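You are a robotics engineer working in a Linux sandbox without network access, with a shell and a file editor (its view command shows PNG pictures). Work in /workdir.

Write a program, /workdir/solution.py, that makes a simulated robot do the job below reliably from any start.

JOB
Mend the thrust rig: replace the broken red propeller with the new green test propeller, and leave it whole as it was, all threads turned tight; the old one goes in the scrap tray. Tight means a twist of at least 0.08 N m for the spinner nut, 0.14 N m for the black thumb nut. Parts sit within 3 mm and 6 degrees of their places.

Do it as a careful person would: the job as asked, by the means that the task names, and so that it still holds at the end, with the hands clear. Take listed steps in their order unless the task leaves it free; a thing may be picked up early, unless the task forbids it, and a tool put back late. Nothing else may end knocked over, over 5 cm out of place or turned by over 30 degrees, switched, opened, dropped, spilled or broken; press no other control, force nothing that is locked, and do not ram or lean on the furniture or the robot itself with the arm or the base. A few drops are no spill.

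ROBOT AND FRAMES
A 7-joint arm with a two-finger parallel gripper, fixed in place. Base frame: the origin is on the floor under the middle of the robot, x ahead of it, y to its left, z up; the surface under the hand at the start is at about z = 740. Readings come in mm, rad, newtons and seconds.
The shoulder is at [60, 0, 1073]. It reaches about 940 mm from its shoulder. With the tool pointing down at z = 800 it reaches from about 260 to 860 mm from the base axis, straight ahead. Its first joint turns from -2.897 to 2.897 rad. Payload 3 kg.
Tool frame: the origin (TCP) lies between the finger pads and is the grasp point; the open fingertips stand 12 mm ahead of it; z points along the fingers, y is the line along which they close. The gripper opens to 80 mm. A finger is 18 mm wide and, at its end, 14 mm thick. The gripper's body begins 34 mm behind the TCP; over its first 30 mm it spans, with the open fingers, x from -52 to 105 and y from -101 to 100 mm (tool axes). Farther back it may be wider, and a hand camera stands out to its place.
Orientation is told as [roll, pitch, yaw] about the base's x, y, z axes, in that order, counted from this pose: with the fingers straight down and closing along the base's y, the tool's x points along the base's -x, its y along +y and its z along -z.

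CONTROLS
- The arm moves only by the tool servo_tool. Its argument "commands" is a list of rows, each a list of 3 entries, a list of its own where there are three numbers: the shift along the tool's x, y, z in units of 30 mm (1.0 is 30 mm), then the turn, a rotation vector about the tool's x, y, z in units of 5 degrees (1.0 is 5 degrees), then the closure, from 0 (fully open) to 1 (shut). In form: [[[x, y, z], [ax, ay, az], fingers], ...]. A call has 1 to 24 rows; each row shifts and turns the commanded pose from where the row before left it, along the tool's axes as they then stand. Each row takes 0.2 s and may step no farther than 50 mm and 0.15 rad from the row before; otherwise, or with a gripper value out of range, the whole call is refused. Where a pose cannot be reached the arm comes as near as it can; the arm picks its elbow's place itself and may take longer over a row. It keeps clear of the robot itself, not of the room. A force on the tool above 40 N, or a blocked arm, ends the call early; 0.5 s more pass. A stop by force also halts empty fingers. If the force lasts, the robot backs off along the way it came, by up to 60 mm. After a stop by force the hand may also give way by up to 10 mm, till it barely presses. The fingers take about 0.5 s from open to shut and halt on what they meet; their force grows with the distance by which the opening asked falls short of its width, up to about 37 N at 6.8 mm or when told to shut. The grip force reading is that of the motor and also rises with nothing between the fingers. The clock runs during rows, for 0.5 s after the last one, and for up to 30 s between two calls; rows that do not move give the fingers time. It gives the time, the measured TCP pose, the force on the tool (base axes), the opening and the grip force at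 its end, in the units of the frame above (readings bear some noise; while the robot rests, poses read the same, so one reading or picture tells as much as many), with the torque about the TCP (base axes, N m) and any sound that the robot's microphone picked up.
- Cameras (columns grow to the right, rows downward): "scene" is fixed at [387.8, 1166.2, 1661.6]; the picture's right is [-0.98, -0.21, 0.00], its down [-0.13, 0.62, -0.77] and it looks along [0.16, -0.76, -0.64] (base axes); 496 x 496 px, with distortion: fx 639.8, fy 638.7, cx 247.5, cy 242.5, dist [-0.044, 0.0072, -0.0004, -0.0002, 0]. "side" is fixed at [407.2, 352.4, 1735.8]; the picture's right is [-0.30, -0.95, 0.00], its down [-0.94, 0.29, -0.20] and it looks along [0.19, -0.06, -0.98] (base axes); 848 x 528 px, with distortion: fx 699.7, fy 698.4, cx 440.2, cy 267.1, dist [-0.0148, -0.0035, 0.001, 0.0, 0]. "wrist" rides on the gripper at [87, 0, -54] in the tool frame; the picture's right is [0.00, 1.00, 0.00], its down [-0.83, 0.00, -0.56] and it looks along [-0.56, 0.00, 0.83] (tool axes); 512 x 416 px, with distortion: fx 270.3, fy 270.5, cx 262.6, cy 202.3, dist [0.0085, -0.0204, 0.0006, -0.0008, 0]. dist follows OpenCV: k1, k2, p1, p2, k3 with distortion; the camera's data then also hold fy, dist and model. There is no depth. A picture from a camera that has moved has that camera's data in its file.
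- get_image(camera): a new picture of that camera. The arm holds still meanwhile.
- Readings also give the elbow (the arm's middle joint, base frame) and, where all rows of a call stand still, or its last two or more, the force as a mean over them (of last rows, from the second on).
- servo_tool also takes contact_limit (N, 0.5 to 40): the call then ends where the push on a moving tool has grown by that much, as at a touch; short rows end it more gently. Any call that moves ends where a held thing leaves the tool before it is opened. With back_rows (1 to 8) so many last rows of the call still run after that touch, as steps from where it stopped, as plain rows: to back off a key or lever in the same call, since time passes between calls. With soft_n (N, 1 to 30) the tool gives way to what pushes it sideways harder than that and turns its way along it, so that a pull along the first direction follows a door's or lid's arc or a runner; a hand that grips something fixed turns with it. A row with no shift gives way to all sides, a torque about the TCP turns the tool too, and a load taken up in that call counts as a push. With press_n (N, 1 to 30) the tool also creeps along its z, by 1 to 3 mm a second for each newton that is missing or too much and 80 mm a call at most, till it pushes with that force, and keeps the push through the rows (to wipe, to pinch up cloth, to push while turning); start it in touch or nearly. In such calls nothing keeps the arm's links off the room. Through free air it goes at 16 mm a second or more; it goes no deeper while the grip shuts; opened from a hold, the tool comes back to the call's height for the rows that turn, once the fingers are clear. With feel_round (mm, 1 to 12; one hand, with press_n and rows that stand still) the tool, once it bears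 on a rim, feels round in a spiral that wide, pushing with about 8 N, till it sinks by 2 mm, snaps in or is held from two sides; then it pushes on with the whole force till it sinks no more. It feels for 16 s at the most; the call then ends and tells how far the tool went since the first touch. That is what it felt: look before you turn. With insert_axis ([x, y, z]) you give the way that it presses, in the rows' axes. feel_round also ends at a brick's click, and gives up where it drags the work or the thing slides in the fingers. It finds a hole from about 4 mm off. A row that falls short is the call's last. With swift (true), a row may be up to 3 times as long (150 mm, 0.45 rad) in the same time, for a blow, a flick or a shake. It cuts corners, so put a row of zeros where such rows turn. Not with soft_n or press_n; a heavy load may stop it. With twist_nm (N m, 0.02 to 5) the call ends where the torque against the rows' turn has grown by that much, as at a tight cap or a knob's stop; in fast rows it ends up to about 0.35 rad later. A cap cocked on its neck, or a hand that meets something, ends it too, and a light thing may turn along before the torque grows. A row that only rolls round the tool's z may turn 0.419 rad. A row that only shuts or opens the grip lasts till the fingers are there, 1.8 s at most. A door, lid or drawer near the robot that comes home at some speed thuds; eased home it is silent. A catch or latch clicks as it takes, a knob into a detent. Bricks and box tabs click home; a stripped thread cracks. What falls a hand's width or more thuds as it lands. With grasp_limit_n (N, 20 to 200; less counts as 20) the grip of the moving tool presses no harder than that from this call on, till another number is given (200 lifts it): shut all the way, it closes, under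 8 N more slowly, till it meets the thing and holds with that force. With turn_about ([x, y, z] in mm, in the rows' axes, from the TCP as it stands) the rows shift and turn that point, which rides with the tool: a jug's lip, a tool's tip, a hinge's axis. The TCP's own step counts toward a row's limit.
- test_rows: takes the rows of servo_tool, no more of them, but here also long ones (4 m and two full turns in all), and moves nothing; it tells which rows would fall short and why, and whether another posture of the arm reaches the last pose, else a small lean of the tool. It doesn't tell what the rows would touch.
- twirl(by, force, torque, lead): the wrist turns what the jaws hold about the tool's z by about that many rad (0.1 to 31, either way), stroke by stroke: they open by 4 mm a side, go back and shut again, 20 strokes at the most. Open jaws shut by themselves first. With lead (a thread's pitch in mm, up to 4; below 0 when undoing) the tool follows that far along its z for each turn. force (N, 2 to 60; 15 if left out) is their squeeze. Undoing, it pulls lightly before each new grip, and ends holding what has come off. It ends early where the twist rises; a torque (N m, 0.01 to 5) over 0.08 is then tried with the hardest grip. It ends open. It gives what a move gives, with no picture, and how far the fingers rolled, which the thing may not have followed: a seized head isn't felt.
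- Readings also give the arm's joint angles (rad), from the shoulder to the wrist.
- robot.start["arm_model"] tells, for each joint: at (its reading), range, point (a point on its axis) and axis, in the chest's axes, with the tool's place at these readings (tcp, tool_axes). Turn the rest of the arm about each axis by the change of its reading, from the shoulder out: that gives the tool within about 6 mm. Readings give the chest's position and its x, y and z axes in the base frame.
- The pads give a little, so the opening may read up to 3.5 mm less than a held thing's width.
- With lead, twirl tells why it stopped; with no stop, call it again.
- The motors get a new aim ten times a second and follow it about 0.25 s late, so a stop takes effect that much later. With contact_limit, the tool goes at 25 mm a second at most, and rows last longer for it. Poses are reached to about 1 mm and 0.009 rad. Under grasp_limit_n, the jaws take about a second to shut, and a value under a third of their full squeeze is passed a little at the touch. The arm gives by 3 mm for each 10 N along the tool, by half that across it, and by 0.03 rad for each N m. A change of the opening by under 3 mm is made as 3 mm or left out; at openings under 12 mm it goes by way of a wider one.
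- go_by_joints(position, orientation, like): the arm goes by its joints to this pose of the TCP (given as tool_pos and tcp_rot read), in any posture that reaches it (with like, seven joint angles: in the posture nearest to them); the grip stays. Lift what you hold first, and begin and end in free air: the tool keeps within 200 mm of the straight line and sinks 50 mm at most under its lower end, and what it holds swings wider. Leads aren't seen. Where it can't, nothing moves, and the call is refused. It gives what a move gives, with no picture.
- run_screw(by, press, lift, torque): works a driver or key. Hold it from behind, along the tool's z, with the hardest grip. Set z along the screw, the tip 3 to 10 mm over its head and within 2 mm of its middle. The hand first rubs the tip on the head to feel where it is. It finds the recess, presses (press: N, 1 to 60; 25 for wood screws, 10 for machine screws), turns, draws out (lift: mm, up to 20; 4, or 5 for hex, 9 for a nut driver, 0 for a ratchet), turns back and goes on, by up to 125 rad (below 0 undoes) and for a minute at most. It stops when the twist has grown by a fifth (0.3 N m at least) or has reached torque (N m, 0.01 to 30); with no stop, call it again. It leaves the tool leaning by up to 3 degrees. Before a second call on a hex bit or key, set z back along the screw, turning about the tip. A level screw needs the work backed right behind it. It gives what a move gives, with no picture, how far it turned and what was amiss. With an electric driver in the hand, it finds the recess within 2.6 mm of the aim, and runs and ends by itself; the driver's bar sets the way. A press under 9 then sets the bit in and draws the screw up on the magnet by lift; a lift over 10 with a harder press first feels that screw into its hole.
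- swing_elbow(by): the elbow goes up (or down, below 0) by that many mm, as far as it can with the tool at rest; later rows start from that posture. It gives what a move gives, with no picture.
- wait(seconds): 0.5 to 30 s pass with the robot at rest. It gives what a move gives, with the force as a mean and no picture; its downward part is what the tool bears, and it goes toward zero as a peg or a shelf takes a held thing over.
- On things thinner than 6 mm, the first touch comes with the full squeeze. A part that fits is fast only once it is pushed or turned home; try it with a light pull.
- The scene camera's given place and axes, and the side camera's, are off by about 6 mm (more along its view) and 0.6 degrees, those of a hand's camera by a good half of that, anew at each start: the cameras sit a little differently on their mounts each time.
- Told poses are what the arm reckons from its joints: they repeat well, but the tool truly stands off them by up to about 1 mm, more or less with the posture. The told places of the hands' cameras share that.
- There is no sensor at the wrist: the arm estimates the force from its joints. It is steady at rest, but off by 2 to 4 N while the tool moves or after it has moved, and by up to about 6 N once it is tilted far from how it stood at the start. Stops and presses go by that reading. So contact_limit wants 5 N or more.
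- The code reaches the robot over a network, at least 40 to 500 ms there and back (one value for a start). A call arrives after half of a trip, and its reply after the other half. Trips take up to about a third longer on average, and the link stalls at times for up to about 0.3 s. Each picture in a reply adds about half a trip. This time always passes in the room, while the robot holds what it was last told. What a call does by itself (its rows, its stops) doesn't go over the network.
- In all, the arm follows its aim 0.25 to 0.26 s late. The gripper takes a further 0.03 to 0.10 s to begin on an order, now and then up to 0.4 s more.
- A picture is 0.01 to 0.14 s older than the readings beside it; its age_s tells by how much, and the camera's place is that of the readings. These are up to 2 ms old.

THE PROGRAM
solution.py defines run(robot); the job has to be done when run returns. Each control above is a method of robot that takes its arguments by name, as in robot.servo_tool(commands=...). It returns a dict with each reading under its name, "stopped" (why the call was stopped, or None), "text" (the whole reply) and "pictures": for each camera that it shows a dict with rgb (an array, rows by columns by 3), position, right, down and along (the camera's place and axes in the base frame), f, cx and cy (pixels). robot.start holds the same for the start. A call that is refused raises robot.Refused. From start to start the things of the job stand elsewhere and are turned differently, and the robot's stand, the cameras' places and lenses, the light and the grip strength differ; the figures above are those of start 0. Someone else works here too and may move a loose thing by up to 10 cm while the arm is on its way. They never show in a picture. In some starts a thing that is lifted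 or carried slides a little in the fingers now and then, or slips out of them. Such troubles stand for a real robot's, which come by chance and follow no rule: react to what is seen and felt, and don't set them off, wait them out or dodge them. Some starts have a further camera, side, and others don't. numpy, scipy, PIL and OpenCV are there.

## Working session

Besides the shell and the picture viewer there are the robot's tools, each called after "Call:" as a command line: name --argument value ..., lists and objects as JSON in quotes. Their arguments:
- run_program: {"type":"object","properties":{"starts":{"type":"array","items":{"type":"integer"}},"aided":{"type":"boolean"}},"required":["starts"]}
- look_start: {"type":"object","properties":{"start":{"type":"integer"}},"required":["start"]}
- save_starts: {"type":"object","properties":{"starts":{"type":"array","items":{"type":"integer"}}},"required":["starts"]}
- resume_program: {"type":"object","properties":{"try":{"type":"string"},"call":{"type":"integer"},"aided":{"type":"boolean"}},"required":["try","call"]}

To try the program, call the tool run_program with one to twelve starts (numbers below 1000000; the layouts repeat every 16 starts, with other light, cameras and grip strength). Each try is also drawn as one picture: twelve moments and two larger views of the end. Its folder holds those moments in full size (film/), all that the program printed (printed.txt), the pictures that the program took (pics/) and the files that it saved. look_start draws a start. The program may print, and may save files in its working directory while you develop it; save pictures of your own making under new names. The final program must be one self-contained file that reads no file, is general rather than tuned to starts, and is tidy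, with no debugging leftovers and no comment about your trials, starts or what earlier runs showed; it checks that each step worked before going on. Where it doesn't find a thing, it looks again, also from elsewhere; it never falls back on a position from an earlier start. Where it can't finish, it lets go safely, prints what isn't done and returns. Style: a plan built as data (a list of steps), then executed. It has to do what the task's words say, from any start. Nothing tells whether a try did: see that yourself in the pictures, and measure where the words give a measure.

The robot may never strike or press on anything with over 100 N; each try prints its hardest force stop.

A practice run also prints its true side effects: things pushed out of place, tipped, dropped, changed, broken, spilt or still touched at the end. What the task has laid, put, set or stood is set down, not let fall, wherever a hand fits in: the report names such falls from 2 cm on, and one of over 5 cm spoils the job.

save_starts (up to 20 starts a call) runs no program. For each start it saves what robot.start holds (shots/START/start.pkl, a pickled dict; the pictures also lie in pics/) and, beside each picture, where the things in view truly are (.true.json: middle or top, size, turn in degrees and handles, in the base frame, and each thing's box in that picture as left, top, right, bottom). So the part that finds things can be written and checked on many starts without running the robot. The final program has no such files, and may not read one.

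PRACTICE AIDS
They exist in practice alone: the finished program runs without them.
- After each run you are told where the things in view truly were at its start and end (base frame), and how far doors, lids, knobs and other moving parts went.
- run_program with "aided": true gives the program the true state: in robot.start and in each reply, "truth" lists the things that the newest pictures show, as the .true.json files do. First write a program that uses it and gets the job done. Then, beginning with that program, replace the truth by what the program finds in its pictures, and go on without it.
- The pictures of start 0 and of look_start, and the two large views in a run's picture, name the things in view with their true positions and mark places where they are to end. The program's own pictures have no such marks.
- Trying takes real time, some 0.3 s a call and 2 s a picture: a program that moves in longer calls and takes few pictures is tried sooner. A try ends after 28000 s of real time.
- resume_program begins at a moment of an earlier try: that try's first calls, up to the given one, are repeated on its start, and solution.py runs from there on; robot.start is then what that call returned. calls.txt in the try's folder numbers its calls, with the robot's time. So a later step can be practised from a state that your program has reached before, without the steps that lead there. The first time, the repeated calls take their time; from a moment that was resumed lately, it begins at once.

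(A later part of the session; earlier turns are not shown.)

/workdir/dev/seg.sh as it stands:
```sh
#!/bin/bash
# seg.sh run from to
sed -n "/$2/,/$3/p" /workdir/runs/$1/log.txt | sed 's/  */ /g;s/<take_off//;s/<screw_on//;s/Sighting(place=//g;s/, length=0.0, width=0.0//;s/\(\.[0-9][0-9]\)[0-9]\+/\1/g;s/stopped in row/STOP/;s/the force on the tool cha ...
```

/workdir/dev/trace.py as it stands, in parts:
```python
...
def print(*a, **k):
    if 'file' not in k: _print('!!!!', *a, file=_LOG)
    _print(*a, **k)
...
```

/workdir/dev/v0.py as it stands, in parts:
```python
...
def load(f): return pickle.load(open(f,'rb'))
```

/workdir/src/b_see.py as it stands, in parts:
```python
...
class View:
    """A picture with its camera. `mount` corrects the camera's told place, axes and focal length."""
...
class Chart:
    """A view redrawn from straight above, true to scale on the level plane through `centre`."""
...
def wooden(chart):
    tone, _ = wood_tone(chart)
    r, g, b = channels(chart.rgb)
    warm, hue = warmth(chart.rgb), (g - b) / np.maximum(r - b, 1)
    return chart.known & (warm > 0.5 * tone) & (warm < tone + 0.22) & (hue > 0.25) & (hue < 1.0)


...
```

```bash
cd /workdir; ls runs/015_start14 | grep -v '^v[0-9]'; dev/seg.sh 015_start14 '#### screw the near' '#### screw the far' 200 | grep -v '= find' | tail -130
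```

```text
calls.txt
film
film.png
log.txt
pics
printed.txt
solution.py
#### screw the near thumb nut on tight t=890
 415 893.2 travel<look_at<search [483.7 345.8 930. ] y0.68 [-0.2 -0.1] F [2.3 1.3 3.1] Tz 0.09 op 31.2 g 0.0 
 416 893.2 v081 look<look_at<search wrist [('black thu', [505, 363, 746], -4, 0)]
 417 895.8 travel<look_at<come_close [497.2 360.8 906. ] y0.39 [0.1 0.1] F [2.3 1.3 2.4] Tz 0.17 op 31.2 g 0.1 
 418 901.1 creep<travel<look_at conta=12 [497.2 361.4 800.7] y0.39 [0.1 0.1] F [3.2 2.3 1.9] Tz 0.19 op 31.2 g 0.0 
 419 901.1 v082 look<look_at<come_close wrist [('black thu', [505, 363, 746], -4, 0)]
 420 903.0 pick_nut<hold<start_thread [507.4 366. 773. ] y0.39 [0. 0.3] F [1.5 2.3 2.9] Tz 0.18 op 44.4 g 0.0 
 421 904.8 creep<pick_nut<hold conta=12 [507.4 365.5 753.8] y0.40 [0.1 0.1] F [2.7 1.9 2.4] Tz 0.04 op 44.4 g 0.0 
 422 906.4 settle<pick_nut<hold [507.5 364.6 755. ] y0.39 [0.1 0.1] F [1.3 2.3 2.2] Tz 0.04 op 44.4 g 0.2 
 423 908.8 grip<shut_on<pick_nut grasp=20 [508.3 364.6 754.5] y0.39 [0.1 0.1] F [2.6 1.9 2.2] Tz 0.04 op 20.1 g 16.5 
 424 911.1 pick_nut<hold<start_thread [507.8 364.3 754.8] y1.96 [ 0.2 -0.1] F [2.1 1.9 2.3] Tz -0.03 op 36.3 g 0.1 
 425 913.1 grip<shut_on<pick_nut grasp=20 [507.8 364.4 754.9] y1.96 [ 0.3 -0.1] F [2.5 2.2 2.4] Tz -0.03 op 20.1 g 16.3 
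 426 914.3 grip<shut_on<pick_nut grasp=200 [507.8 364.4 754.9] y1.96 [ 0.3 -0.1] F [2.5 2.3 2.4] Tz -0.04 op 19.5 g 42.7 
 427 914.3 v083 look<pick_nut<hold wrist [('black thu', [508, 364, 746], -3, 0)]
 428 916.6 lift<pick_nut<hold conta=11 [508.1 364.4 765. ] y1.96 [ 0.3 -0.1] F [0.1 2. 0. ] Tz 0.02 op 19.5 g 42.2 
 429 916.6 v084 look<pick_nut<hold wrist [('black thu', [508, 365, 756], -3, 0)]
 430 919.9 rise<travel<start_thread [507.6 364. 905.8] y1.96 [ 0.3 -0.1] F [ 1.2 1.1 -0.2] Tz 0.18 op 19.5 g 42.3 
 431 925.3 travel<start_thread [724.9 329.5 906.1] y3.91 [-0.1 0.2] F [1.1 2.6 3. ] Tz -0.01 op 19.5 g 41.6 
 432 927.1 creep<travel<start_thread conta=12 [725.2 330. 886.4] y3.91 [-0.1 0.2] F [0.8 3.7 3.1] Tz 0.14 op 19.5 g 42.0 
 433 928.8 creep<close_in<start_thread conta=12 [724.5 329.6 872. ] y3.92 [-0. 0.2] F [1.5 3.4 2.7] Tz 0.08 op 19.5 g 42.0 
 434 928.8 v085 look<start_thread wrist [('green tes', [726, 412, 811], -145, 0), ('p guard', [726, 412, 850], -90, 0), ('spinner n', [725, 412, 826], -171, 0), ('black thu', [724, 330, 863], 110, 0)]
 435 932.3 touch<start_thread conta=5 [725. 329.5 864.2] y3.92 [-0. 0.2] F [2. 2. 2.7] Tz 0.25 op 19.5 g 41.8 STOP 11: (contact)
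 436 933.5 touch<start_thread [725. 329.5 864.2] y3.92 [0. 0.2] F [4.7 2.9 4. ] Tz 0.23 op 19.5 g 42.0 
 437 934.5 touch<start_thread [725. 329.5 864.3] y3.92 [0. 0.2] F [5.4 3.1 1.9] Tz 0.21 op 19.5 g 41.4 
 = touch 864.2
 438 936.9 turn_nut<_tn2<start_thread [725.4 329.9 863.9] y0.90 [ 0.1 -0.2] F [6.5 4.3 2. ] Tz 0.05 op 19.5 g 41.1 
 = turn_nut False
 439 938.7 comes_free<start_thread [725.4 329.9 864. ] y0.90 [-0.2 -0.5] F [ 8.4 6. -2.7] Tz 0.01 op 19.2 g 41.2 
 440 939.7 comes_free<start_thread [725.3 329.9 864.1] y0.90 [-0.3 -0.5] F [5.9 3.2 1.8] Tz 0.06 op 19.2 g 40.9 
 = comes_free False
 441 942.4 regrip<tighten [724. 328.7 863.6] y3.91 [-0.1 0.1] F [1.6 3.2 2. ] Tz -0.01 op 29.4 g 0.1 
 442 944.0 settle<regrip<tighten [725.3 329.9 862.7] y3.91 [-0.1 -0.1] F [0.4 1.4 1.7] Tz 0.10 op 29.4 g 0.1 
 443 945.4 grip<shut_on<regrip grasp=36 [725.4 329.8 862.9] y3.91 [-0.1 -0.1] F [0.4 0.8 1.9] Tz 0.13 op 19.5 g 34.3 
 444 948.8 turn_nut<_tn2<tighten twist=0.26 [725.2 329.8 862.3] y-1.40 [ 0.2 -0.3] F [ 0.3 -1.2 4.7] Tz -0.01 op 19.5 g 34.4 
 = turn_nut False
 445 952.6 regrip<tighten [725.2 330.3 861.7] y3.91 [-0.2 -0.2] F [1.2 1.6 2.9] Tz -0.03 op 29.4 g 0.1 
 446 954.2 settle<regrip<tighten [724.1 329.8 861.8] y3.91 [ 0.3 -0.1] F [1.1 1.9 2.1] Tz 0.15 op 29.4 g 0.0 
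 447 955.8 grip<shut_on<regrip grasp=36 [724.8 329.3 862. ] y3.91 [ 0.3 -0.1] F [1.3 0.6 1.6] Tz 0.15 op 20.1 g 34.6 
 448 959.3 turn_nut<_tn2<tighten twist=0.26 [725.1 328.8 861. ] y-1.40 [ 0.2 -0.2] F [4.5 1.5 3.4] Tz 0.02 op 19.8 g 34.5 
 = turn_nut False
 449 963.3 regrip<tighten [724.6 330.3 860.3] y3.91 [0.4 0.4] F [1.8 1.6 1.5] Tz 0.17 op 28.8 g 0.1 
 450 964.9 settle<regrip<tighten [725. 329.5 861.5] y3.91 [-0. -0.3] F [1.1 1.4 2.7] Tz 0.12 op 28.8 g 0.1 
 451 966.5 grip<shut_on<regrip grasp=36 [724.9 329.6 861.6] y3.90 [-0.1 -0.3] F [1. 1.6 2.7] Tz 0.08 op 19.8 g 34.5 
 452 970.4 turn_nut<_tn2<tighten twist=0.26 [725. 329.3 860.9] y-1.39 [-0.2 -0.3] F [0.1 2.7 1.9] Tz 0.11 op 19.8 g 33.4 
 = turn_nut False
 453 974.2 regrip<tighten [724. 329. 860.6] y3.91 [-0.4 -0.1] F [0.1 0.8 1.2] Tz 0.04 op 28.8 g 0.0 
 454 975.8 settle<regrip<tighten [725.5 329.9 860.5] y3.91 [ 0.1 -0.1] F [2.4 1.5 1.8] Tz 0.04 op 28.8 g 0.0 
 455 977.4 settle<regrip<tighten [724.6 329.9 860.6] y3.92 [ 0.1 -0.1] F [0.2 1.1 1.7] Tz -0.10 op 28.8 g 0.0 
 456 978.8 grip<shut_on<regrip grasp=36 [724.9 329.6 860.6] y3.92 [ 0.1 -0.1] F [0.3 0.7 1.9] Tz -0.14 op 19.8 g 32.8 
 457 982.0 turn_nut<_tn2<tighten twist=0.26 [725. 329.7 860.3] y1.62 [0.1 0. ] F [-0.6 2.2 2.8] Tz 0.17 op 19.8 g 33.8 STOP 7: (twist)
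 = turn_nut True
 458 984.4 regrip<tighten [725.1 329.2 860.1] y3.91 [-0.1 -0.1] F [2.3 3. 1.6] Tz 0.06 op 29.7 g 0.0 
 459 986.0 grip<shut_on<regrip grasp=36 [724.9 329.5 860.6] y3.91 [-0.1 -0.1] F [1.6 2.8 1.9] Tz 0.02 op 19.5 g 33.3 
 460 989.9 turn_nut<_tn2<tighten twist=0.26 [725. 329.5 859.8] y-1.39 [ 0.2 -0.3] F [0.4 2.4 5.6] Tz 0.09 op 19.5 g 34.1 
 = turn_nut False
 461 993.9 regrip<tighten [725. 329.4 859.3] y3.91 [ 0. -0.4] F [1. 2.2 2.1] Tz 0.02 op 29.4 g 0.1 
 462 995.3 grip<shut_on<regrip grasp=36 [724.9 329.6 859.3] y3.91 [ 0. -0.4] F [0.8 2.2 2. ] Tz 0.03 op 20.1 g 34.9 
 463 998.7 turn_nut<_tn2<tighten twist=0.26 [725.1 329.5 858.5] y-1.39 [ 0.1 -0.1] F [4.4 3.3 2.6] Tz 0.06 op 20.1 g 34.9 
 = turn_nut False
 464 1002.4 regrip<tighten [725.1 329.6 857.5] y3.91 [-0.1 -0.1] F [2.2 2.2 2. ] Tz 0.13 op 29.1 g 0.0 
 465 1004.0 settle<regrip<tighten [724.7 329.6 859.1] y3.90 [-0. 0.] F [0.1 2.5 2.3] Tz -0.04 op 29.1 g 0.0 
 466 1005.5 grip<shut_on<regrip grasp=36 [724.9 329.3 859.3] y3.91 [ 0.2 -0. ] F [0.6 2.4 1.2] Tz -0.07 op 19.8 g 34.6 
 467 1007.6 turn_nut<_tn2<tighten twist=0.26 [724.8 329.7 859.1] y2.61 [ 0.1 -0.1] F [1.1 1.8 3.5] Tz 0.00 op 19.5 g 34.7 STOP 4: (twist)
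 = turn_nut True
 468 1009.7 regrip<tighten [724.6 329.2 859.5] y3.92 [ 0.1 -0.2] F [2.1 1.8 1.9] Tz 0.19 op 29.7 g 0.1 
 469 1011.3 settle<regrip<tighten [724.5 329.9 857.2] y3.91 [0. 0.3] F [1.1 2.4 1.6] Tz 0.20 op 29.7 g 0.0 
 470 1012.7 grip<shut_on<regrip grasp=36 [725.5 330. 857. ] y3.91 [0.1 0.2] F [3. 2.9 1.2] Tz 0.19 op 19.5 g 34.2 
 471 1015.4 turn_nut<_tn2<tighten twist=0.34 [725.5 329.6 857. ] y3.00 [0.1 0.2] F [ 1.8 -0.4 3.2] Tz 0.09 op 19.5 g 33.7 
 = turn_nut False
@ twist near thumb nut 0.1 False [0.09, 0.12, 0.1, 0.12, 0.12] [0.01, 0.02, 0.02, 0.01] diff 0.10
 472 1028.3 regrip<tighten [725.2 330.4 857.9] y3.91 [-0.1 -0.1] F [2.1 1.6 1.9] Tz -0.01 op 29.4 g 0.0 
 473 1030.0 settle<regrip<tighten [724. 329.9 857.8] y3.90 [0.2 0.2] F [1.7 1.8 2. ] Tz 0.03 op 29.4 g 0.0 
 474 1031.6 settle<regrip<tighten [724.7 329.8 858.3] y3.90 [0.2 0.2] F [2. 2.7 0. ] Tz 0.02 op 29.4 g 0.1 
 475 1033.1 grip<shut_on<regrip grasp=36 [725. 329.6 858.5] y3.91 [-0.1 0.4] F [2.5 2.6 0.2] Tz 0.06 op 20.1 g 34.3 
 476 1038.3 turn_nut<_tn2<tighten twist=0.2 [724.9 329.7 858.3] y3.31 [-0.2 -0.1] F [1.3 3.2 2. ] Tz 0.08 op 20.1 g 34.6 
 = turn_nut False
@ twist near thumb nut 0.04 False [0.08, 0.05, 0.04, 0.05, 0.03] [0.09, 0.1, 0.09, 0.09] diff -0.05
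 477 1051.2 regrip<tighten [724.8 329.6 858.5] y3.91 [ 0.2 -0. ] F [2. 2.7 2.5] Tz 0.00 op 29.1 g 0.1 
 478 1053.0 grip<shut_on<regrip grasp=36 [724.9 329.5 858.2] y3.90 [ 0.2 -0. ] F [1.6 2.5 2.5] Tz 0.01 op 19.8 g 33.3 
 479 1055.6 turn_nut<_tn2<tighten twist=0.34 [724.8 329.7 858.1] y3.00 [-0.2 0.2] F [1.4 0.8 2.4] Tz 0.07 op 19.8 g 33.9 
 = turn_nut False
@ twist near thumb nut 0.1 False [0.07, 0.04, 0.06, 0.08, 0.04] [0.06, 0.05, 0.05, 0.06] diff 0.00
 480 1068.8 regrip<tighten [724.8 329.8 858.3] y3.91 [ 0. -0.] F [1.6 2.5 2.7] Tz 0.05 op 28.8 g 0.1 
 481 1070.4 grip<shut_on<regrip grasp=36 [725. 329.6 858.2] y3.90 [ 0. -0.] F [1.8 2.5 2.8] Tz 0.09 op 19.8 g 34.2 
 482 1075.4 turn_nut<_tn2<tighten twist=0.2 [724.9 329.6 858.1] y3.31 [0.1 0. ] F [2. 2. 1.6] Tz -0.05 op 19.8 g 34.0 
 = turn_nut False
@ twist near thumb nut 0.04 False [-0.05, -0.04, -0.02, -0.02, -0.08] [-0.08, -0.08, -0.07, -0.07] diff 0.04
 483 1088.2 regrip<tighten [724.9 329.7 858.3] y3.92 [ 0. -0.] F [1.4 2.7 0. ] Tz 0.04 op 28.8 g 0.1 
 484 1089.9 grip<shut_on<regrip grasp=36 [724.9 329.5 858.4] y3.91 [0. 0.] F [1.6 2.1 0. ] Tz 0.04 op 19.8 g 34.2 
 485 1092.5 turn_nut<_tn2<tighten twist=0.34 [724.9 329.7 858.3] y3.01 [-0.1 0.1] F [0.5 2.3 2.7] Tz -0.03 op 19.8 g 34.4 
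 = turn_nut False
@ twist near thumb nut 0.1 False [-0.03, 0.02, -0.02, -0.04, -0.02] [-0.05, -0.06, -0.04, -0.03] diff 0.03
 486 1105.2 regrip<tighten [724.7 329.9 857.9] y3.90 [-0.1 0.3] F [2.2 2.8 1.8] Tz -0.04 op 28.8 g 0.1 
 487 1106.8 grip<shut_on<regrip grasp=36 [725. 329.6 858. ] y3.90 [-0.1 0.3] F [2. 3.1 1.4] Tz -0.01 op 19.5 g 34.7 
 488 1112.5 turn_nut<_tn2<tighten twist=0.2 [725. 329.6 857.9] y3.30 [0.1 0.1] F [1.8 2.7 2.8] Tz 0.05 op 19.5 g 34.2 
 = turn_nut False
@ twist near thumb nut 0.04 False [0.05, 0.1, 0.1, 0.03, 0.04] [0.08, 0.08, 0.07, 0.08] diff -0.01
 489 1125.0 regrip<tighten [724.9 330.1 858.4] y3.91 [ 0. -0.] F [1.6 2.4 1.3] Tz -0.04 op 29.4 g 0.0 
 490 1126.5 grip<shut_on<regrip grasp=36 [724.9 329.5 858.2] y3.91 [0.1 0.2] F [1.5 2.2 0.6] Tz 0.01 op 19.5 g 34.5 
 491 1129.6 turn_nut<_tn2<tighten twist=0.34 [724.9 329.6 858.1] y3.30 [0.1 0. ] F [3.3 3.6 1.1] Tz -0.01 op 19.5 g 34.4 STOP 7: (twist)
 = turn_nut True
@ twist near thumb nut 0.1 True [-0.01, 0.17, 0.13, 0.13, 0.13] [0.13, 0.13, 0.12, 0.13] diff 0.01
 492 1142.2 regrip<tighten [724.9 330. 858.7] y3.93 [0.2 0. ] F [1.7 1.7 1.6] Tz -0.07 op 29.4 g 0.1 
 493 1143.6 grip<shut_on<regrip grasp=36 [725.1 329.7 858.5] y3.92 [0.1 0.1] F [2.7 1.5 1.7] Tz -0.08 op 19.5 g 34.9 
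 494 1144.8 turn_nut<_tn2<tighten twist=0.2 [725.1 329.7 858.5] y3.88 [0.1 0.1] F [1.8 1.9 0.8] Tz -0.23 op 19.5 g 35.3 STOP 3: (twist)
 = turn_nut True
@ twist near thumb nut 0.04 True [-0.23, -0.07, -0.07, -0.04, -0.07] [-0.06, -0.07, -0.08, -0.06] diff 0.01
 495 1156.0 v086 look<tighten wrist [('green tes', [726, 412, 811], -145, 0), ('p guard', [726, 412, 850], -90, 0), ('spinner n', [725, 412, 826], -171, 0), ('black thu', [725, 330, 850], 79, 0)]
 496 1157.7 let_go<tighten [725.1 329.7 858.5] y3.89 [0.1 0.1] F [1.9 2.8 0.6] Tz -0.07 op 34.5 g 0.0 
 497 1159.9 creep<let_go<tighten conta=12 [724.5 329.5 884. ] y3.89 [0.1 0.1] F [1.2 2.5 1.7] Tz -0.02 op 34.5 g 0.0 
 498 1159.9 v087 look<tighten wrist [('green tes', [726, 412, 811], -145, 0), ('p guard', [726, 412, 850], -90, 0), ('spinner n', [725, 412, 826], -171, 0), ('black thu', [725, 330, 850], 79, 0)]
 499 1162.2 tighten [724.5 329.6 883.9] y3.89 [0.1 0.1] F [1.2 2.4 1.7] Tz -0.03 op 0.0 g 12.0 
 500 1163.3 rise<travel<feel_top [725.3 329.3 905.5] y3.89 [0.1 0.1] F [1.5 2. 1.2] Tz 0.07 op 0.0 g 12.2 
 501 1164.5 travel<feel_top<tighten [724.2 329.7 905.7] y3.89 [0.1 0.1] F [2.5 2.7 2.9] Tz 0.06 op 0.0 g 12.2 
 502 1166.8 creep<travel<feel_top conta=12 [724.3 329.5 877.4] y3.89 [0.1 0.1] F [0. 0.5 1.7] Tz -0.09 op 0.0 g 12.8 
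 503 1170.6 touch<feel_top<tighten conta=5 [724. 329.8 868.6] y3.89 [0.1 0.1] F [2.2 4.2 2.7] Tz 0.06 op 0.0 g 12.4 STOP 15: (contact)
 504 1171.8 touch<feel_top<tighten [724.1 329.9 868.6] y3.89 [ 0. -0.] F [1.5 4.2 7.3] Tz 0.07 op 0.0 g 12.7 
 505 1172.8 touch<feel_top<tighten [724. 329.9 868.6] y3.89 [ 0. -0.] F [1.8 4.2 6.7] Tz 0.05 op 0.0 g 12.4 
 = touch 868.6
 506 1174.5 rise<feel_top<tighten [725. 330. 905.] y3.89 [ 0.2 -0. ] F [1.6 2. 3. ] Tz 0.10 op 0.0 g 12.1 
 = feel_top 856.6
#### screw the far thumb nut on tight t=1174
```

```bash
cd /workdir; dev/seg.sh 015_start26 '#### survey' '#### take off the near' 200; grep -E 'free_spot' runs/015_start*/log.txt; cat dev/t4.py; cat dev/mont.py; cat dev/ed.py
```

```text
#### survey the bench t=31
 23 34.7 travel<look_at<survey_bench [ 226.3 410.9 1051.3] y1.73 [0.2 0. ] F [ 0.1 -0.4 -1.2] Tz 0.04 op 80.1 g 0.0 
 24 34.7 v008 look<look_at<survey_bench wrist 
 25 38.2 travel<look_at<survey_bench [ 187. 424.7 1051.4] y0.73 [-0. -0.2] F [-1.5 0.4 0.2] Tz 0.06 op 80.1 g 0.0 
 26 38.2 v009 look<look_at<survey_bench wrist 
 27 38.2 v010 look<hints<search side 
 = find_propeller ([325.67, 397.75, 764. ]), yaw=1.93, score=1.0, length=(123.88), width=(16.55))
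 28 41.0 travel<look_at<search [310.6 374.8 930.6] y0.98 [-0.2 0. ] F [-1.5 0. 1. ] Tz 0.21 op 80.1 g 0.0 
 29 41.0 v011 look<look_at<search wrist [('green tes', [334, 398, 762], -70, 0), ('p peg', [334, 398, 753], -70, 0)]
 = find_propeller ([336.41, 391.58, 764. ]), yaw=1.92, score=1.0, length=(127.07), width=(19.56))
 30 41.0 v012 look<hints<search side [('green tes', [334, 398, 762], -70, 0), ('p peg', [334, 398, 753], -70, 0)]
 = find_tray ([553.09, 481.85, 763. ]), yaw=2.37, score=0.97)
 31 47.6 travel<look_at<search [533.5 463.5 930.3] y0.78 [ 0.2 -0. ] F [0.9 0.6 1.6] Tz 0.23 op 80.1 g 0.0 
 32 47.6 v013 look<look_at<search wrist [('scrap tra', [566, 481, 755], -45, 0)]
 = find_tray ([567.76, 480.51, 763. ]), yaw=2.30, score=0.86)
#### take off the near thumb nut t=48
runs/015_start0/log.txt:            = free_spot [404.72 364.3  740.9 ]
runs/015_start0/log.txt:            = free_spot [412.72 488.3  740.9 ]
runs/015_start0/log.txt:            = free_spot [412.72 220.3  740.9 ]
runs/015_start0/log.txt:            = free_spot [472.72 580.3  740.9 ]
runs/015_start14/log.txt:            = free_spot [505.09 363.7  740.6 ]
runs/015_start14/log.txt:            = free_spot [537.09 535.7  740.6 ]
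runs/015_start14/log.txt:            = free_spot [501.09  67.7  740.6 ]
runs/015_start14/log.txt:            = free_spot [453.09 463.7  740.6 ]
runs/015_start26/log.txt:            = free_spot [ 73.09 613.85 741.  ]
runs/015_start26/log.txt:            = free_spot [169.09 473.85 741.  ]
runs/015_start3/log.txt:            = free_spot [454.89 413.87 740.9 ]
runs/015_start3/log.txt:            = free_spot [462.89 537.87 740.9 ]
runs/015_start3/log.txt:            = free_spot [586.89 101.87 740.9 ]
runs/015_start3/log.txt:            = free_spot [382.89 613.87 740.9 ]
exec(open('src/a_head.py').read()); exec(open('src/b_see.py').read())
import pickle,json,glob,time
np.set_printoptions(precision=2,suppress=True,linewidth=200)
load=lambda f:pickle.load(open(f,'rb'))
def err(s,t,per=180):
    if s is None: return '   none   '
    p=t.get('centre',t.get('top')); return '%4.1f/%3.0f/%.2f'%(apart(s.place,p),(np.degrees(s.yaw)-t['yaw']+90)%180-90,s.score)
for st in range(16):
    d=load('shots/%d/start.pkl'%st); T={}
    for f in glob.glob('shots/%d/pics/*.true.json'%st):
        for t in json.load(open(f))['things']: T[t['name']]=t
    out=[];t0=time.time()
    for cam in('scene','side','wrist'):
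        R=Rotation.from_euler('xyz',d['tcp_rot']).as_matrix()@np.diag([-1,1,-1])
        v=View(d['pictures'][cam],tool=(np.array(d['tool_pos']),R) if cam=='wrist' else None)
        c=np.array(d['tool_pos']); rig=np.array(T['propeller guard']['centre'])
        out+=[err(find_guard(v,at_height(c,842),650),T['propeller guard']),err(find_tray(v,at_height(rig,758),500,rig),T['scrap tray']),err(find_propeller(v,at_height(rig,763),500,greenness,127),T['green test propeller']),'|']
    print('%2d'%st,' '.join(out),'%.1f'%(time.time()-t0))
import sys,cv2,numpy as np
# usage: mont.py out cols scale files...
out,cols,sc=sys.argv[1],int(sys.argv[2]),float(sys.argv[3])
ims=[]
for f in sys.argv[4:]:
    crop=None
    if '@' in f: f,crop=f.split('@'); crop=list(map(int,crop.split(',')))
    im=cv2.imread(f)
    if crop: im=im[crop[1]:crop[3],crop[0]:crop[2]]
    im=cv2.resize(im,None,fx=sc,fy=sc,interpolation=cv2.INTER_CUBIC if sc>1 else cv2.INTER_AREA)
    cv2.putText(im,f.split('/')[-1][:-4],(3,14),0,0.5,(255,0,255),1)
    ims.append(im)
h=max(i.shape[0] for i in ims);w=max(i.shape[1] for i in ims)
ims=[cv2.copyMakeBorder(i,0,h-i.shape[0],0,w-i.shape[1],0) for i in ims]
while len(ims)%cols: ims.append(np.zeros_like(ims[0]))
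cv2.imwrite(out,np.vstack([np.hstack(ims[i:i+cols]) for i in range(0,len(ims),cols)]))
class Ed:
    def __init__(s,f): s.f=f; s.s=open(f).read()
    def __call__(s,a,b):
        assert s.s.count(a)==1,(s.s.count(a),a)
        s.s=s.s.replace(a,b); open(s.f,'w').write(s.s)
    def between(s,a,b,new):
        assert s.s.count(a)==1,(s.s.count(a),a)
        i=s.s.index(a); j=s.s.index(b,i+len(a)); s.s=s.s[:i]+new+s.s[j:]; open(s.f,'w').write(s.s)
A=Ed('/workdir/src/a_head.py');B=Ed('/workdir/src/b_see.py');C=Ed('/workdir/src/c_arm.py');D=Ed('/workdir/src/d_job.py');T=Ed('/workdir/dev/trace.py')
```

```bash
cd /workdir; ls shots/0 shots/0/pics; python dev/mont.py view/scenes.png 4 0.8 $(for i in $(seq 0 15); do ls shots/$i/pics/*scene.png | head -1; done)
```

```text
shots/0:
pics
start.pkl

shots/0/pics:
000_scene.json
000_scene.png
000_scene.true.json
000_side.json
000_side.png
000_side.true.json
000_wrist.json
000_wrist.png
000_wrist.true.json
```

View /workdir/view/scenes.png

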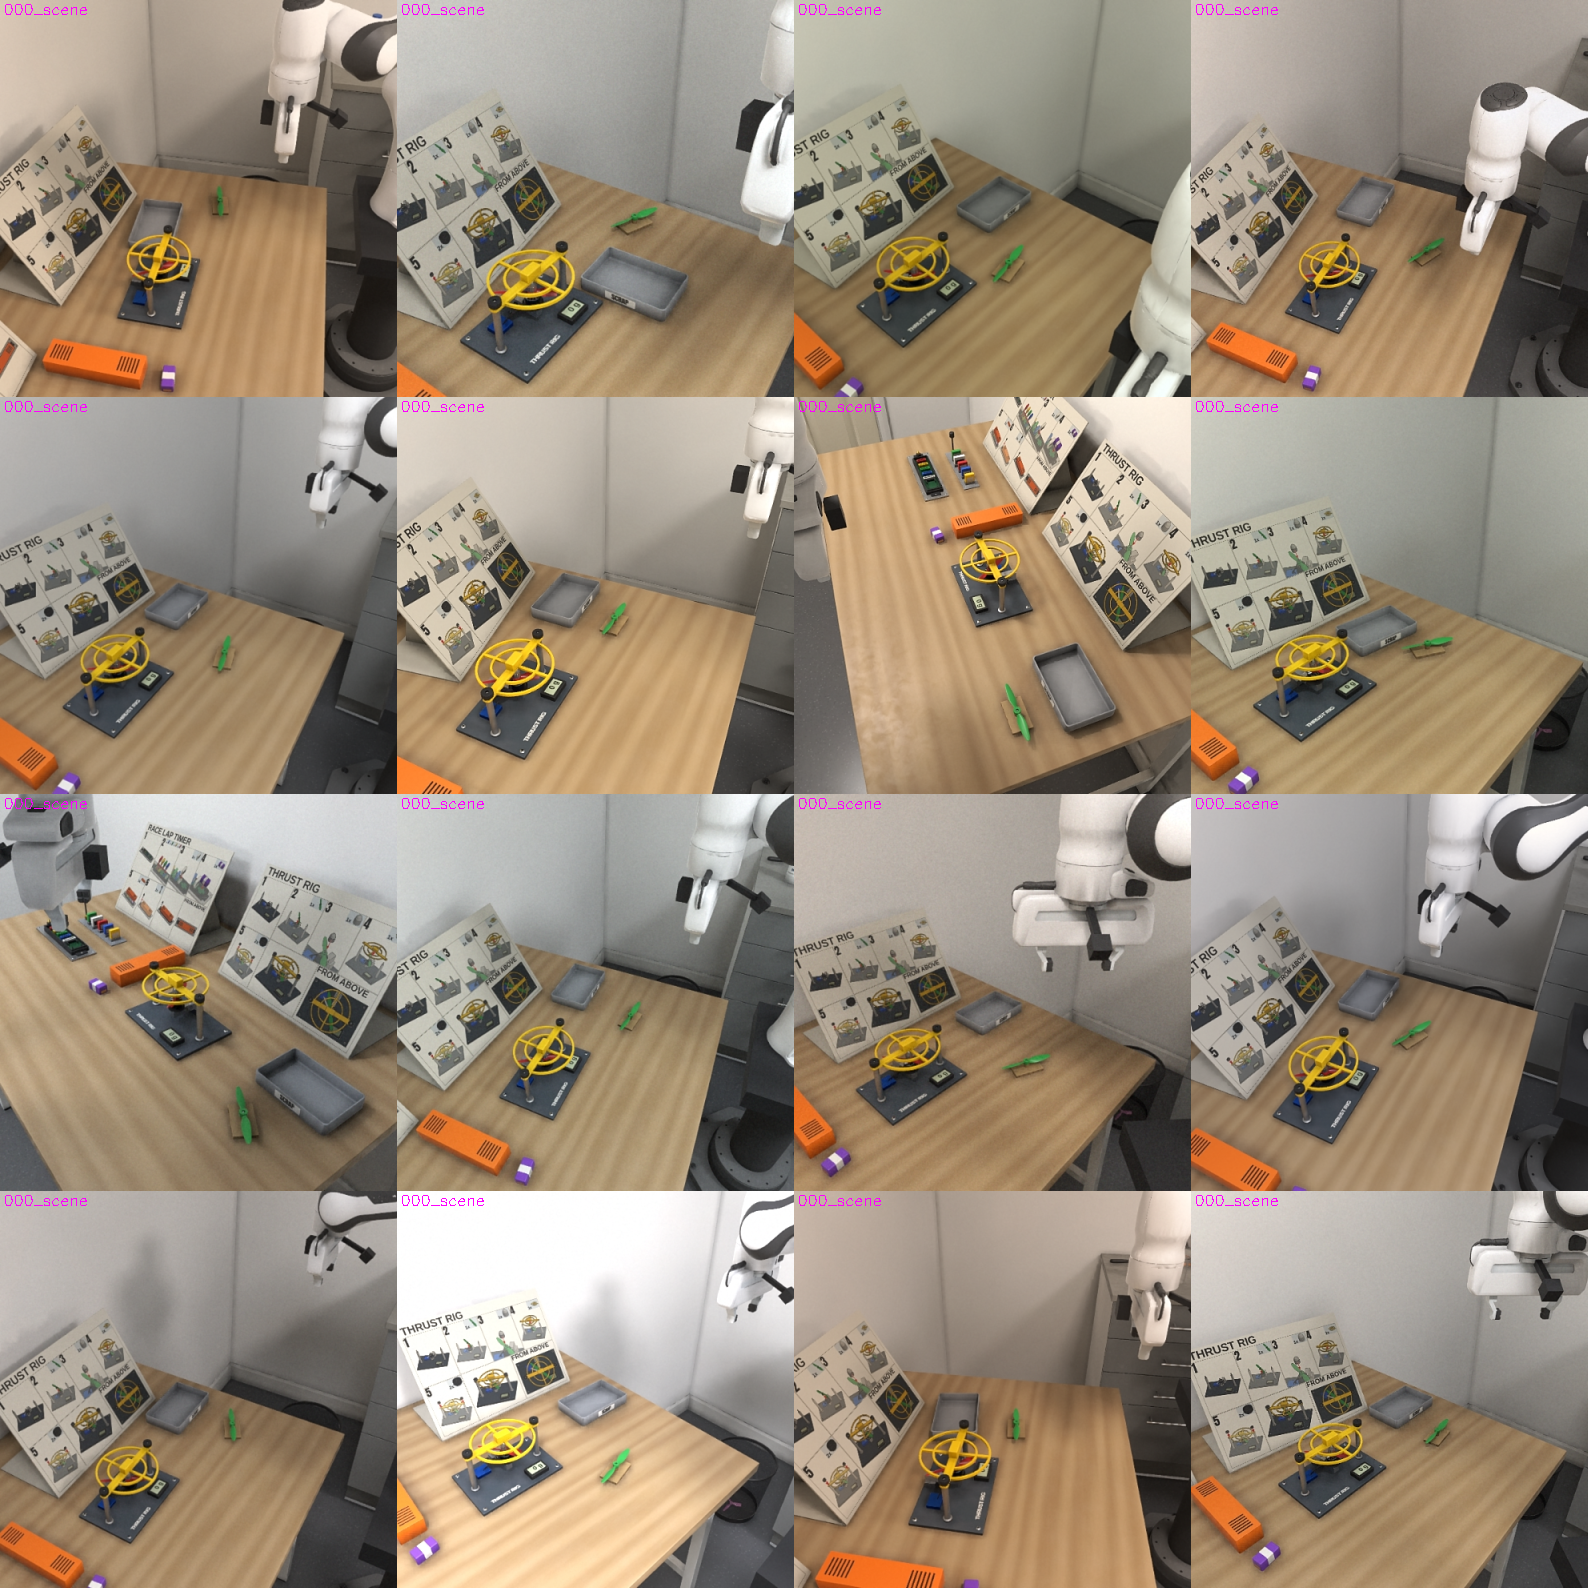

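```bash
cd /workdir; cat > dev/t6.py <<'EOF'
exec(open('src/a_head.py').read()); exec(open('src/b_see.py').read())
import pickle,sys
def lv(run,n):
    d=pickle.load(open('runs/%s/v%03d.pkl'%(run,n),'rb')); pic=dict(d['pic']); pic['rgb']=cv2.imread('runs/%s/v%03d.png'%(run,n))[:,:,::-1]
    return View(pic,d['mount'],(d['p'],d['R'])) if d['cam']=='wrist' else View(pic)
if __name__=='__main__':
    out=[]
    for run,rig in (('015_start26',(337,678)),('015_start14',(725,412))):
        row=[];bare=None
        for n in (8,9,10):
            c=Chart(lv(run,n),np.array([*rig,741.]),520,4.0); w=ndimage.binary_closing(wooden(c))
            if n<10: bare=w if bare is None else bare|w
            im=(c.rgb*c.known[...,None]).astype(np.uint8); im[w]=im[w]//2+np.array([0,0,100],np.uint8); row.append(im)
        row.append(np.repeat((bare*255).astype(np.uint8)[...,None],3,-1)); out.append(np.hstack(row)[::-1])
    cv2.imwrite('view/bare.png',cv2.resize(np.vstack(out)[:,:,::-1],None,fx=1.5,fy=1.5))
EOF
python dev/t6.py; grep -m3 -E "p guard" runs/015_start26/log.txt | cut -c1-250
```

```text
   4    5.5 v002 look<look_at<search wrist [('p guard', [292, 663, 850], -45, 0), ('spinner n', [292, 663, 826], -45, 0), ('black thu', [350, 605, 850], -45, 0), ('broken re', [294, 674, 811], -100, 0)]
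   6    7.2 v003 look<look_at<measure_rig wrist [('p guard', [292, 663, 850], -45, 0), ('spinner n', [292, 663, 826], -45, 0), ('black thu', [350, 605, 850], -45, 0)]
   8   10.3 v004 look<measure_rig wrist [('p guard', [292, 663, 850], -45, 0), ('spinner n', [292, 663, 826], -45, 0), ('black thu', [350, 605, 850], -45, 0), ('black thu', [234, 721, 850], -45, 0), ('broken re', [294, 674, 811], -100, 0)]
```

View /workdir/view/bare.png

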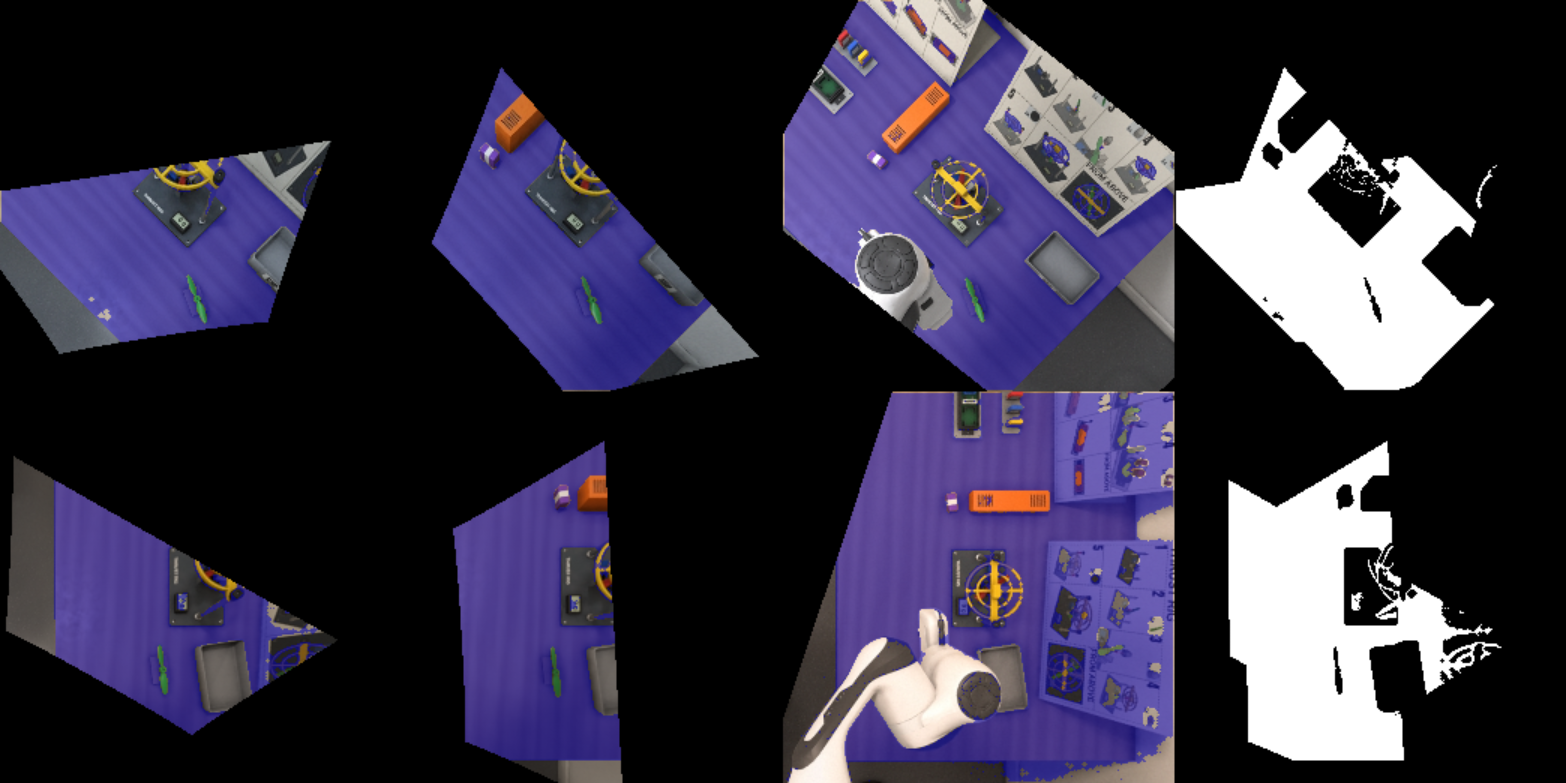

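```bash
cd /workdir; cat > dev/t7.py <<'EOF'
import json,glob,numpy as np,pickle
for st in range(16):
    T={}
    for f in glob.glob('shots/%d/pics/*.true.json'%st):
        for t in json.load(open(f))['things']: T[t['name']]=t
    g=T['propeller guard']; c=np.array(g['centre']); a=np.radians(g['yaw']); R=np.array([[np.cos(a),np.sin(a)],[-np.sin(a),np.cos(a)]])
    d=pickle.load(open('shots/%d/start.pkl'%st,'rb'))
    sh=np.array(d['chest position'])+np.array(d['arm_model']['point'][1])
    if st in (0,8):
        for n,t in T.items(): print('   ',n,(R@(np.array(t.get('centre',t.get('top')))-c)[:2]).round(),t.get('centre',t.get('top'))[2],t['size'],t['yaw']-g['yaw'])
    print(st,'rig',c[:2],g['yaw'],'shoulder in rig',(R@(sh-c)[:2]).round(),sh[2].round(),'green',(R@(np.array(T['green test propeller']['centre'])-c)[:2]).round(),'tray',(R@(np.array(T['scrap tray']['centre'])-c)[:2]).round(),T['scrap tray']['yaw']-g['yaw'], list(d['pictures']))
EOF
python dev/t7.py
```

```text
    green test propeller [316. -85.] 762.0 [127.0, 15.0, 9.0] 12.0
    propeller guard [0. 0.] 850.0 [182.0, 137.0, 22.0] 0.0
    spinner nut [0. 0.] 826.0 [16.0, 16.0, 21.0] 0.0
    black thumb nut [-82.   0.] 850.0 [21.0, 20.0, 12.0] 0.0
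    broken red propeller [-6.  9.] 811.0 [104.0, 15.0, 9.0] -55.0
    scrap tray [191.  61.] 744.0 [158.0, 98.0] 182.0
    propeller peg [316. -85.] 753.0 [72.0, 44.0, 26.0] 12.0Traceback (most recent call last):
  File "/workdir/dev/t7.py", line 11, in <module>
    print(st,'rig',c[:2],g['yaw'],'shoulder in rig',(R@(sh-c)[:2]).round(),sh[2].round(),'green',(R@(np.array(T['green test propeller']['centre'])-c)[:2]).round(),'tray',(R@(np.array(T['scrap tray']['centre'])-c)[:2]).round(),T['scrap tray']['yaw']-g['yaw'], list(d['pictures']))
                                                                                                                                                                                       ~~~~~~~~~~~~~~~^^^^^^^^^^
KeyError: 'centre'
```

```bash
cd /workdir; sed -i "s/T\['scrap tray'\]\['centre'\]/T['scrap tray'].get('centre',T['scrap tray'].get('top'))/" dev/t7.py; python dev/t7.py; python dev/mont.py view/a.png 2 1.6 shots/8/pics/000_scene.png shots/6/pics/000_scene.png
```

```text
    green test propeller [316. -85.] 762.0 [127.0, 15.0, 9.0] 12.0
    propeller guard [0. 0.] 850.0 [182.0, 137.0, 22.0] 0.0
    spinner nut [0. 0.] 826.0 [16.0, 16.0, 21.0] 0.0
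    black thumb nut [-82.   0.] 850.0 [21.0, 20.0, 12.0] 0.0
    broken red propeller [-6.  9.] 811.0 [104.0, 15.0, 9.0] -55.0
    scrap tray [191.  61.] 744.0 [158.0, 98.0] 182.0
    propeller peg [316. -85.] 753.0 [72.0, 44.0, 26.0] 12.0
0 rig [625. 412.] -90.0 shoulder in rig [ 412. -565.] 1073.0 green [316. -85.] tray [191.  61.] 182.0 ['scene', 'wrist', 'side']
1 rig [675. 412.] -90.0 shoulder in rig [ 412. -615.] 1073.0 green [346.   6.] tray [171. -96.] -87.0 ['scene', 'wrist', 'side']
2 rig [725. 412.] -90.0 shoulder in rig [ 412. -665.] 1073.0 green [181. -95.] tray [322.  65.] 0.0 ['scene', 'wrist', 'side']
3 rig [675. 462.] -90.0 shoulder in rig [ 462. -615.] 1073.0 green [ 203. -167.] tray [322.  65.] 0.0 ['scene', 'wrist', 'side']
4 rig [675. 462.] -90.0 shoulder in rig [ 462. -615.] 1073.0 green [ 209. -147.] tray [322.  65.] 0.0 ['scene', 'wrist', 'side']
5 rig [725. 412.] -90.0 shoulder in rig [ 412. -665.] 1073.0 green [292. -74.] tray [322.  65.] 0.0 ['scene', 'wrist', 'side']
6 rig [725. 412.] -90.0 shoulder in rig [ 412. -665.] 1073.0 green [339. -64.] tray [322.  65.] 0.0 ['scene', 'wrist', 'side']
7 rig [675. 462.] -90.0 shoulder in rig [ 462. -615.] 1073.0 green [271. -80.] tray [246.  54.] -12.0 ['scene', 'wrist', 'side']
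    green test propeller [298. -72.] 762.0 [127.0, 15.0, 9.0] -34.0
    propeller guard [0. 0.] 850.0 [182.0, 137.0, 22.0] 0.0
    spinner nut [0. 0.] 826.0 [16.0, 16.0, 21.0] 0.0
    black thumb nut [-82.   0.] 850.0 [21.0, 20.0, 12.0] 0.0
    broken red propeller [-6.  9.] 811.0 [104.0, 15.0, 9.0] -55.0
    scrap tray [322.  65.] 744.0 [158.0, 98.0] 0.0
8 rig [433. 592.] -45.0 shoulder in rig [ 155. -682.] 1073.0 green [298. -72.] tray [322.  65.] 0.0 ['scene', 'wrist', 'side']
9 rig [625. 362.] -90.0 shoulder in rig [ 362. -565.] 1073.0 green [ 259. -126.] tray [322.  65.] 0.0 ['scene', 'wrist', 'side']
10 rig [292. 663.] -45.0 shoulder in rig [ 305. -633.] 1073.0 green [ 217. -158.] tray [322.  65.] 0.0 ['scene', 'wrist', 'side']
11 rig [625. 412.] -90.0 shoulder in rig [ 412. -565.] 1073.0 green [ 225. -103.] tray [322.  65.] 0.0 ['scene', 'wrist', 'side']
12 rig [675. 362.] -90.0 shoulder in rig [ 362. -615.] 1073.0 green [ 327. -102.] tray [322.  65.] 0.0 ['scene', 'wrist', 'side']
13 rig [675. 412.] -90.0 shoulder in rig [ 412. -615.] 1073.0 green [ 187. -162.] tray [322.  65.] 0.0 ['scene', 'wrist', 'side']
14 rig [725. 412.] -90.0 shoulder in rig [ 412. -665.] 1073.0 green [220. -98.] tray [236.  57.] 188.0 ['scene', 'wrist', 'side']
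15 rig [363. 663.] -45.0 shoulder in rig [ 255. -683.] 1073.0 green [285. -91.] tray [322.  64.] 0.0 ['scene', 'wrist', 'side']
```

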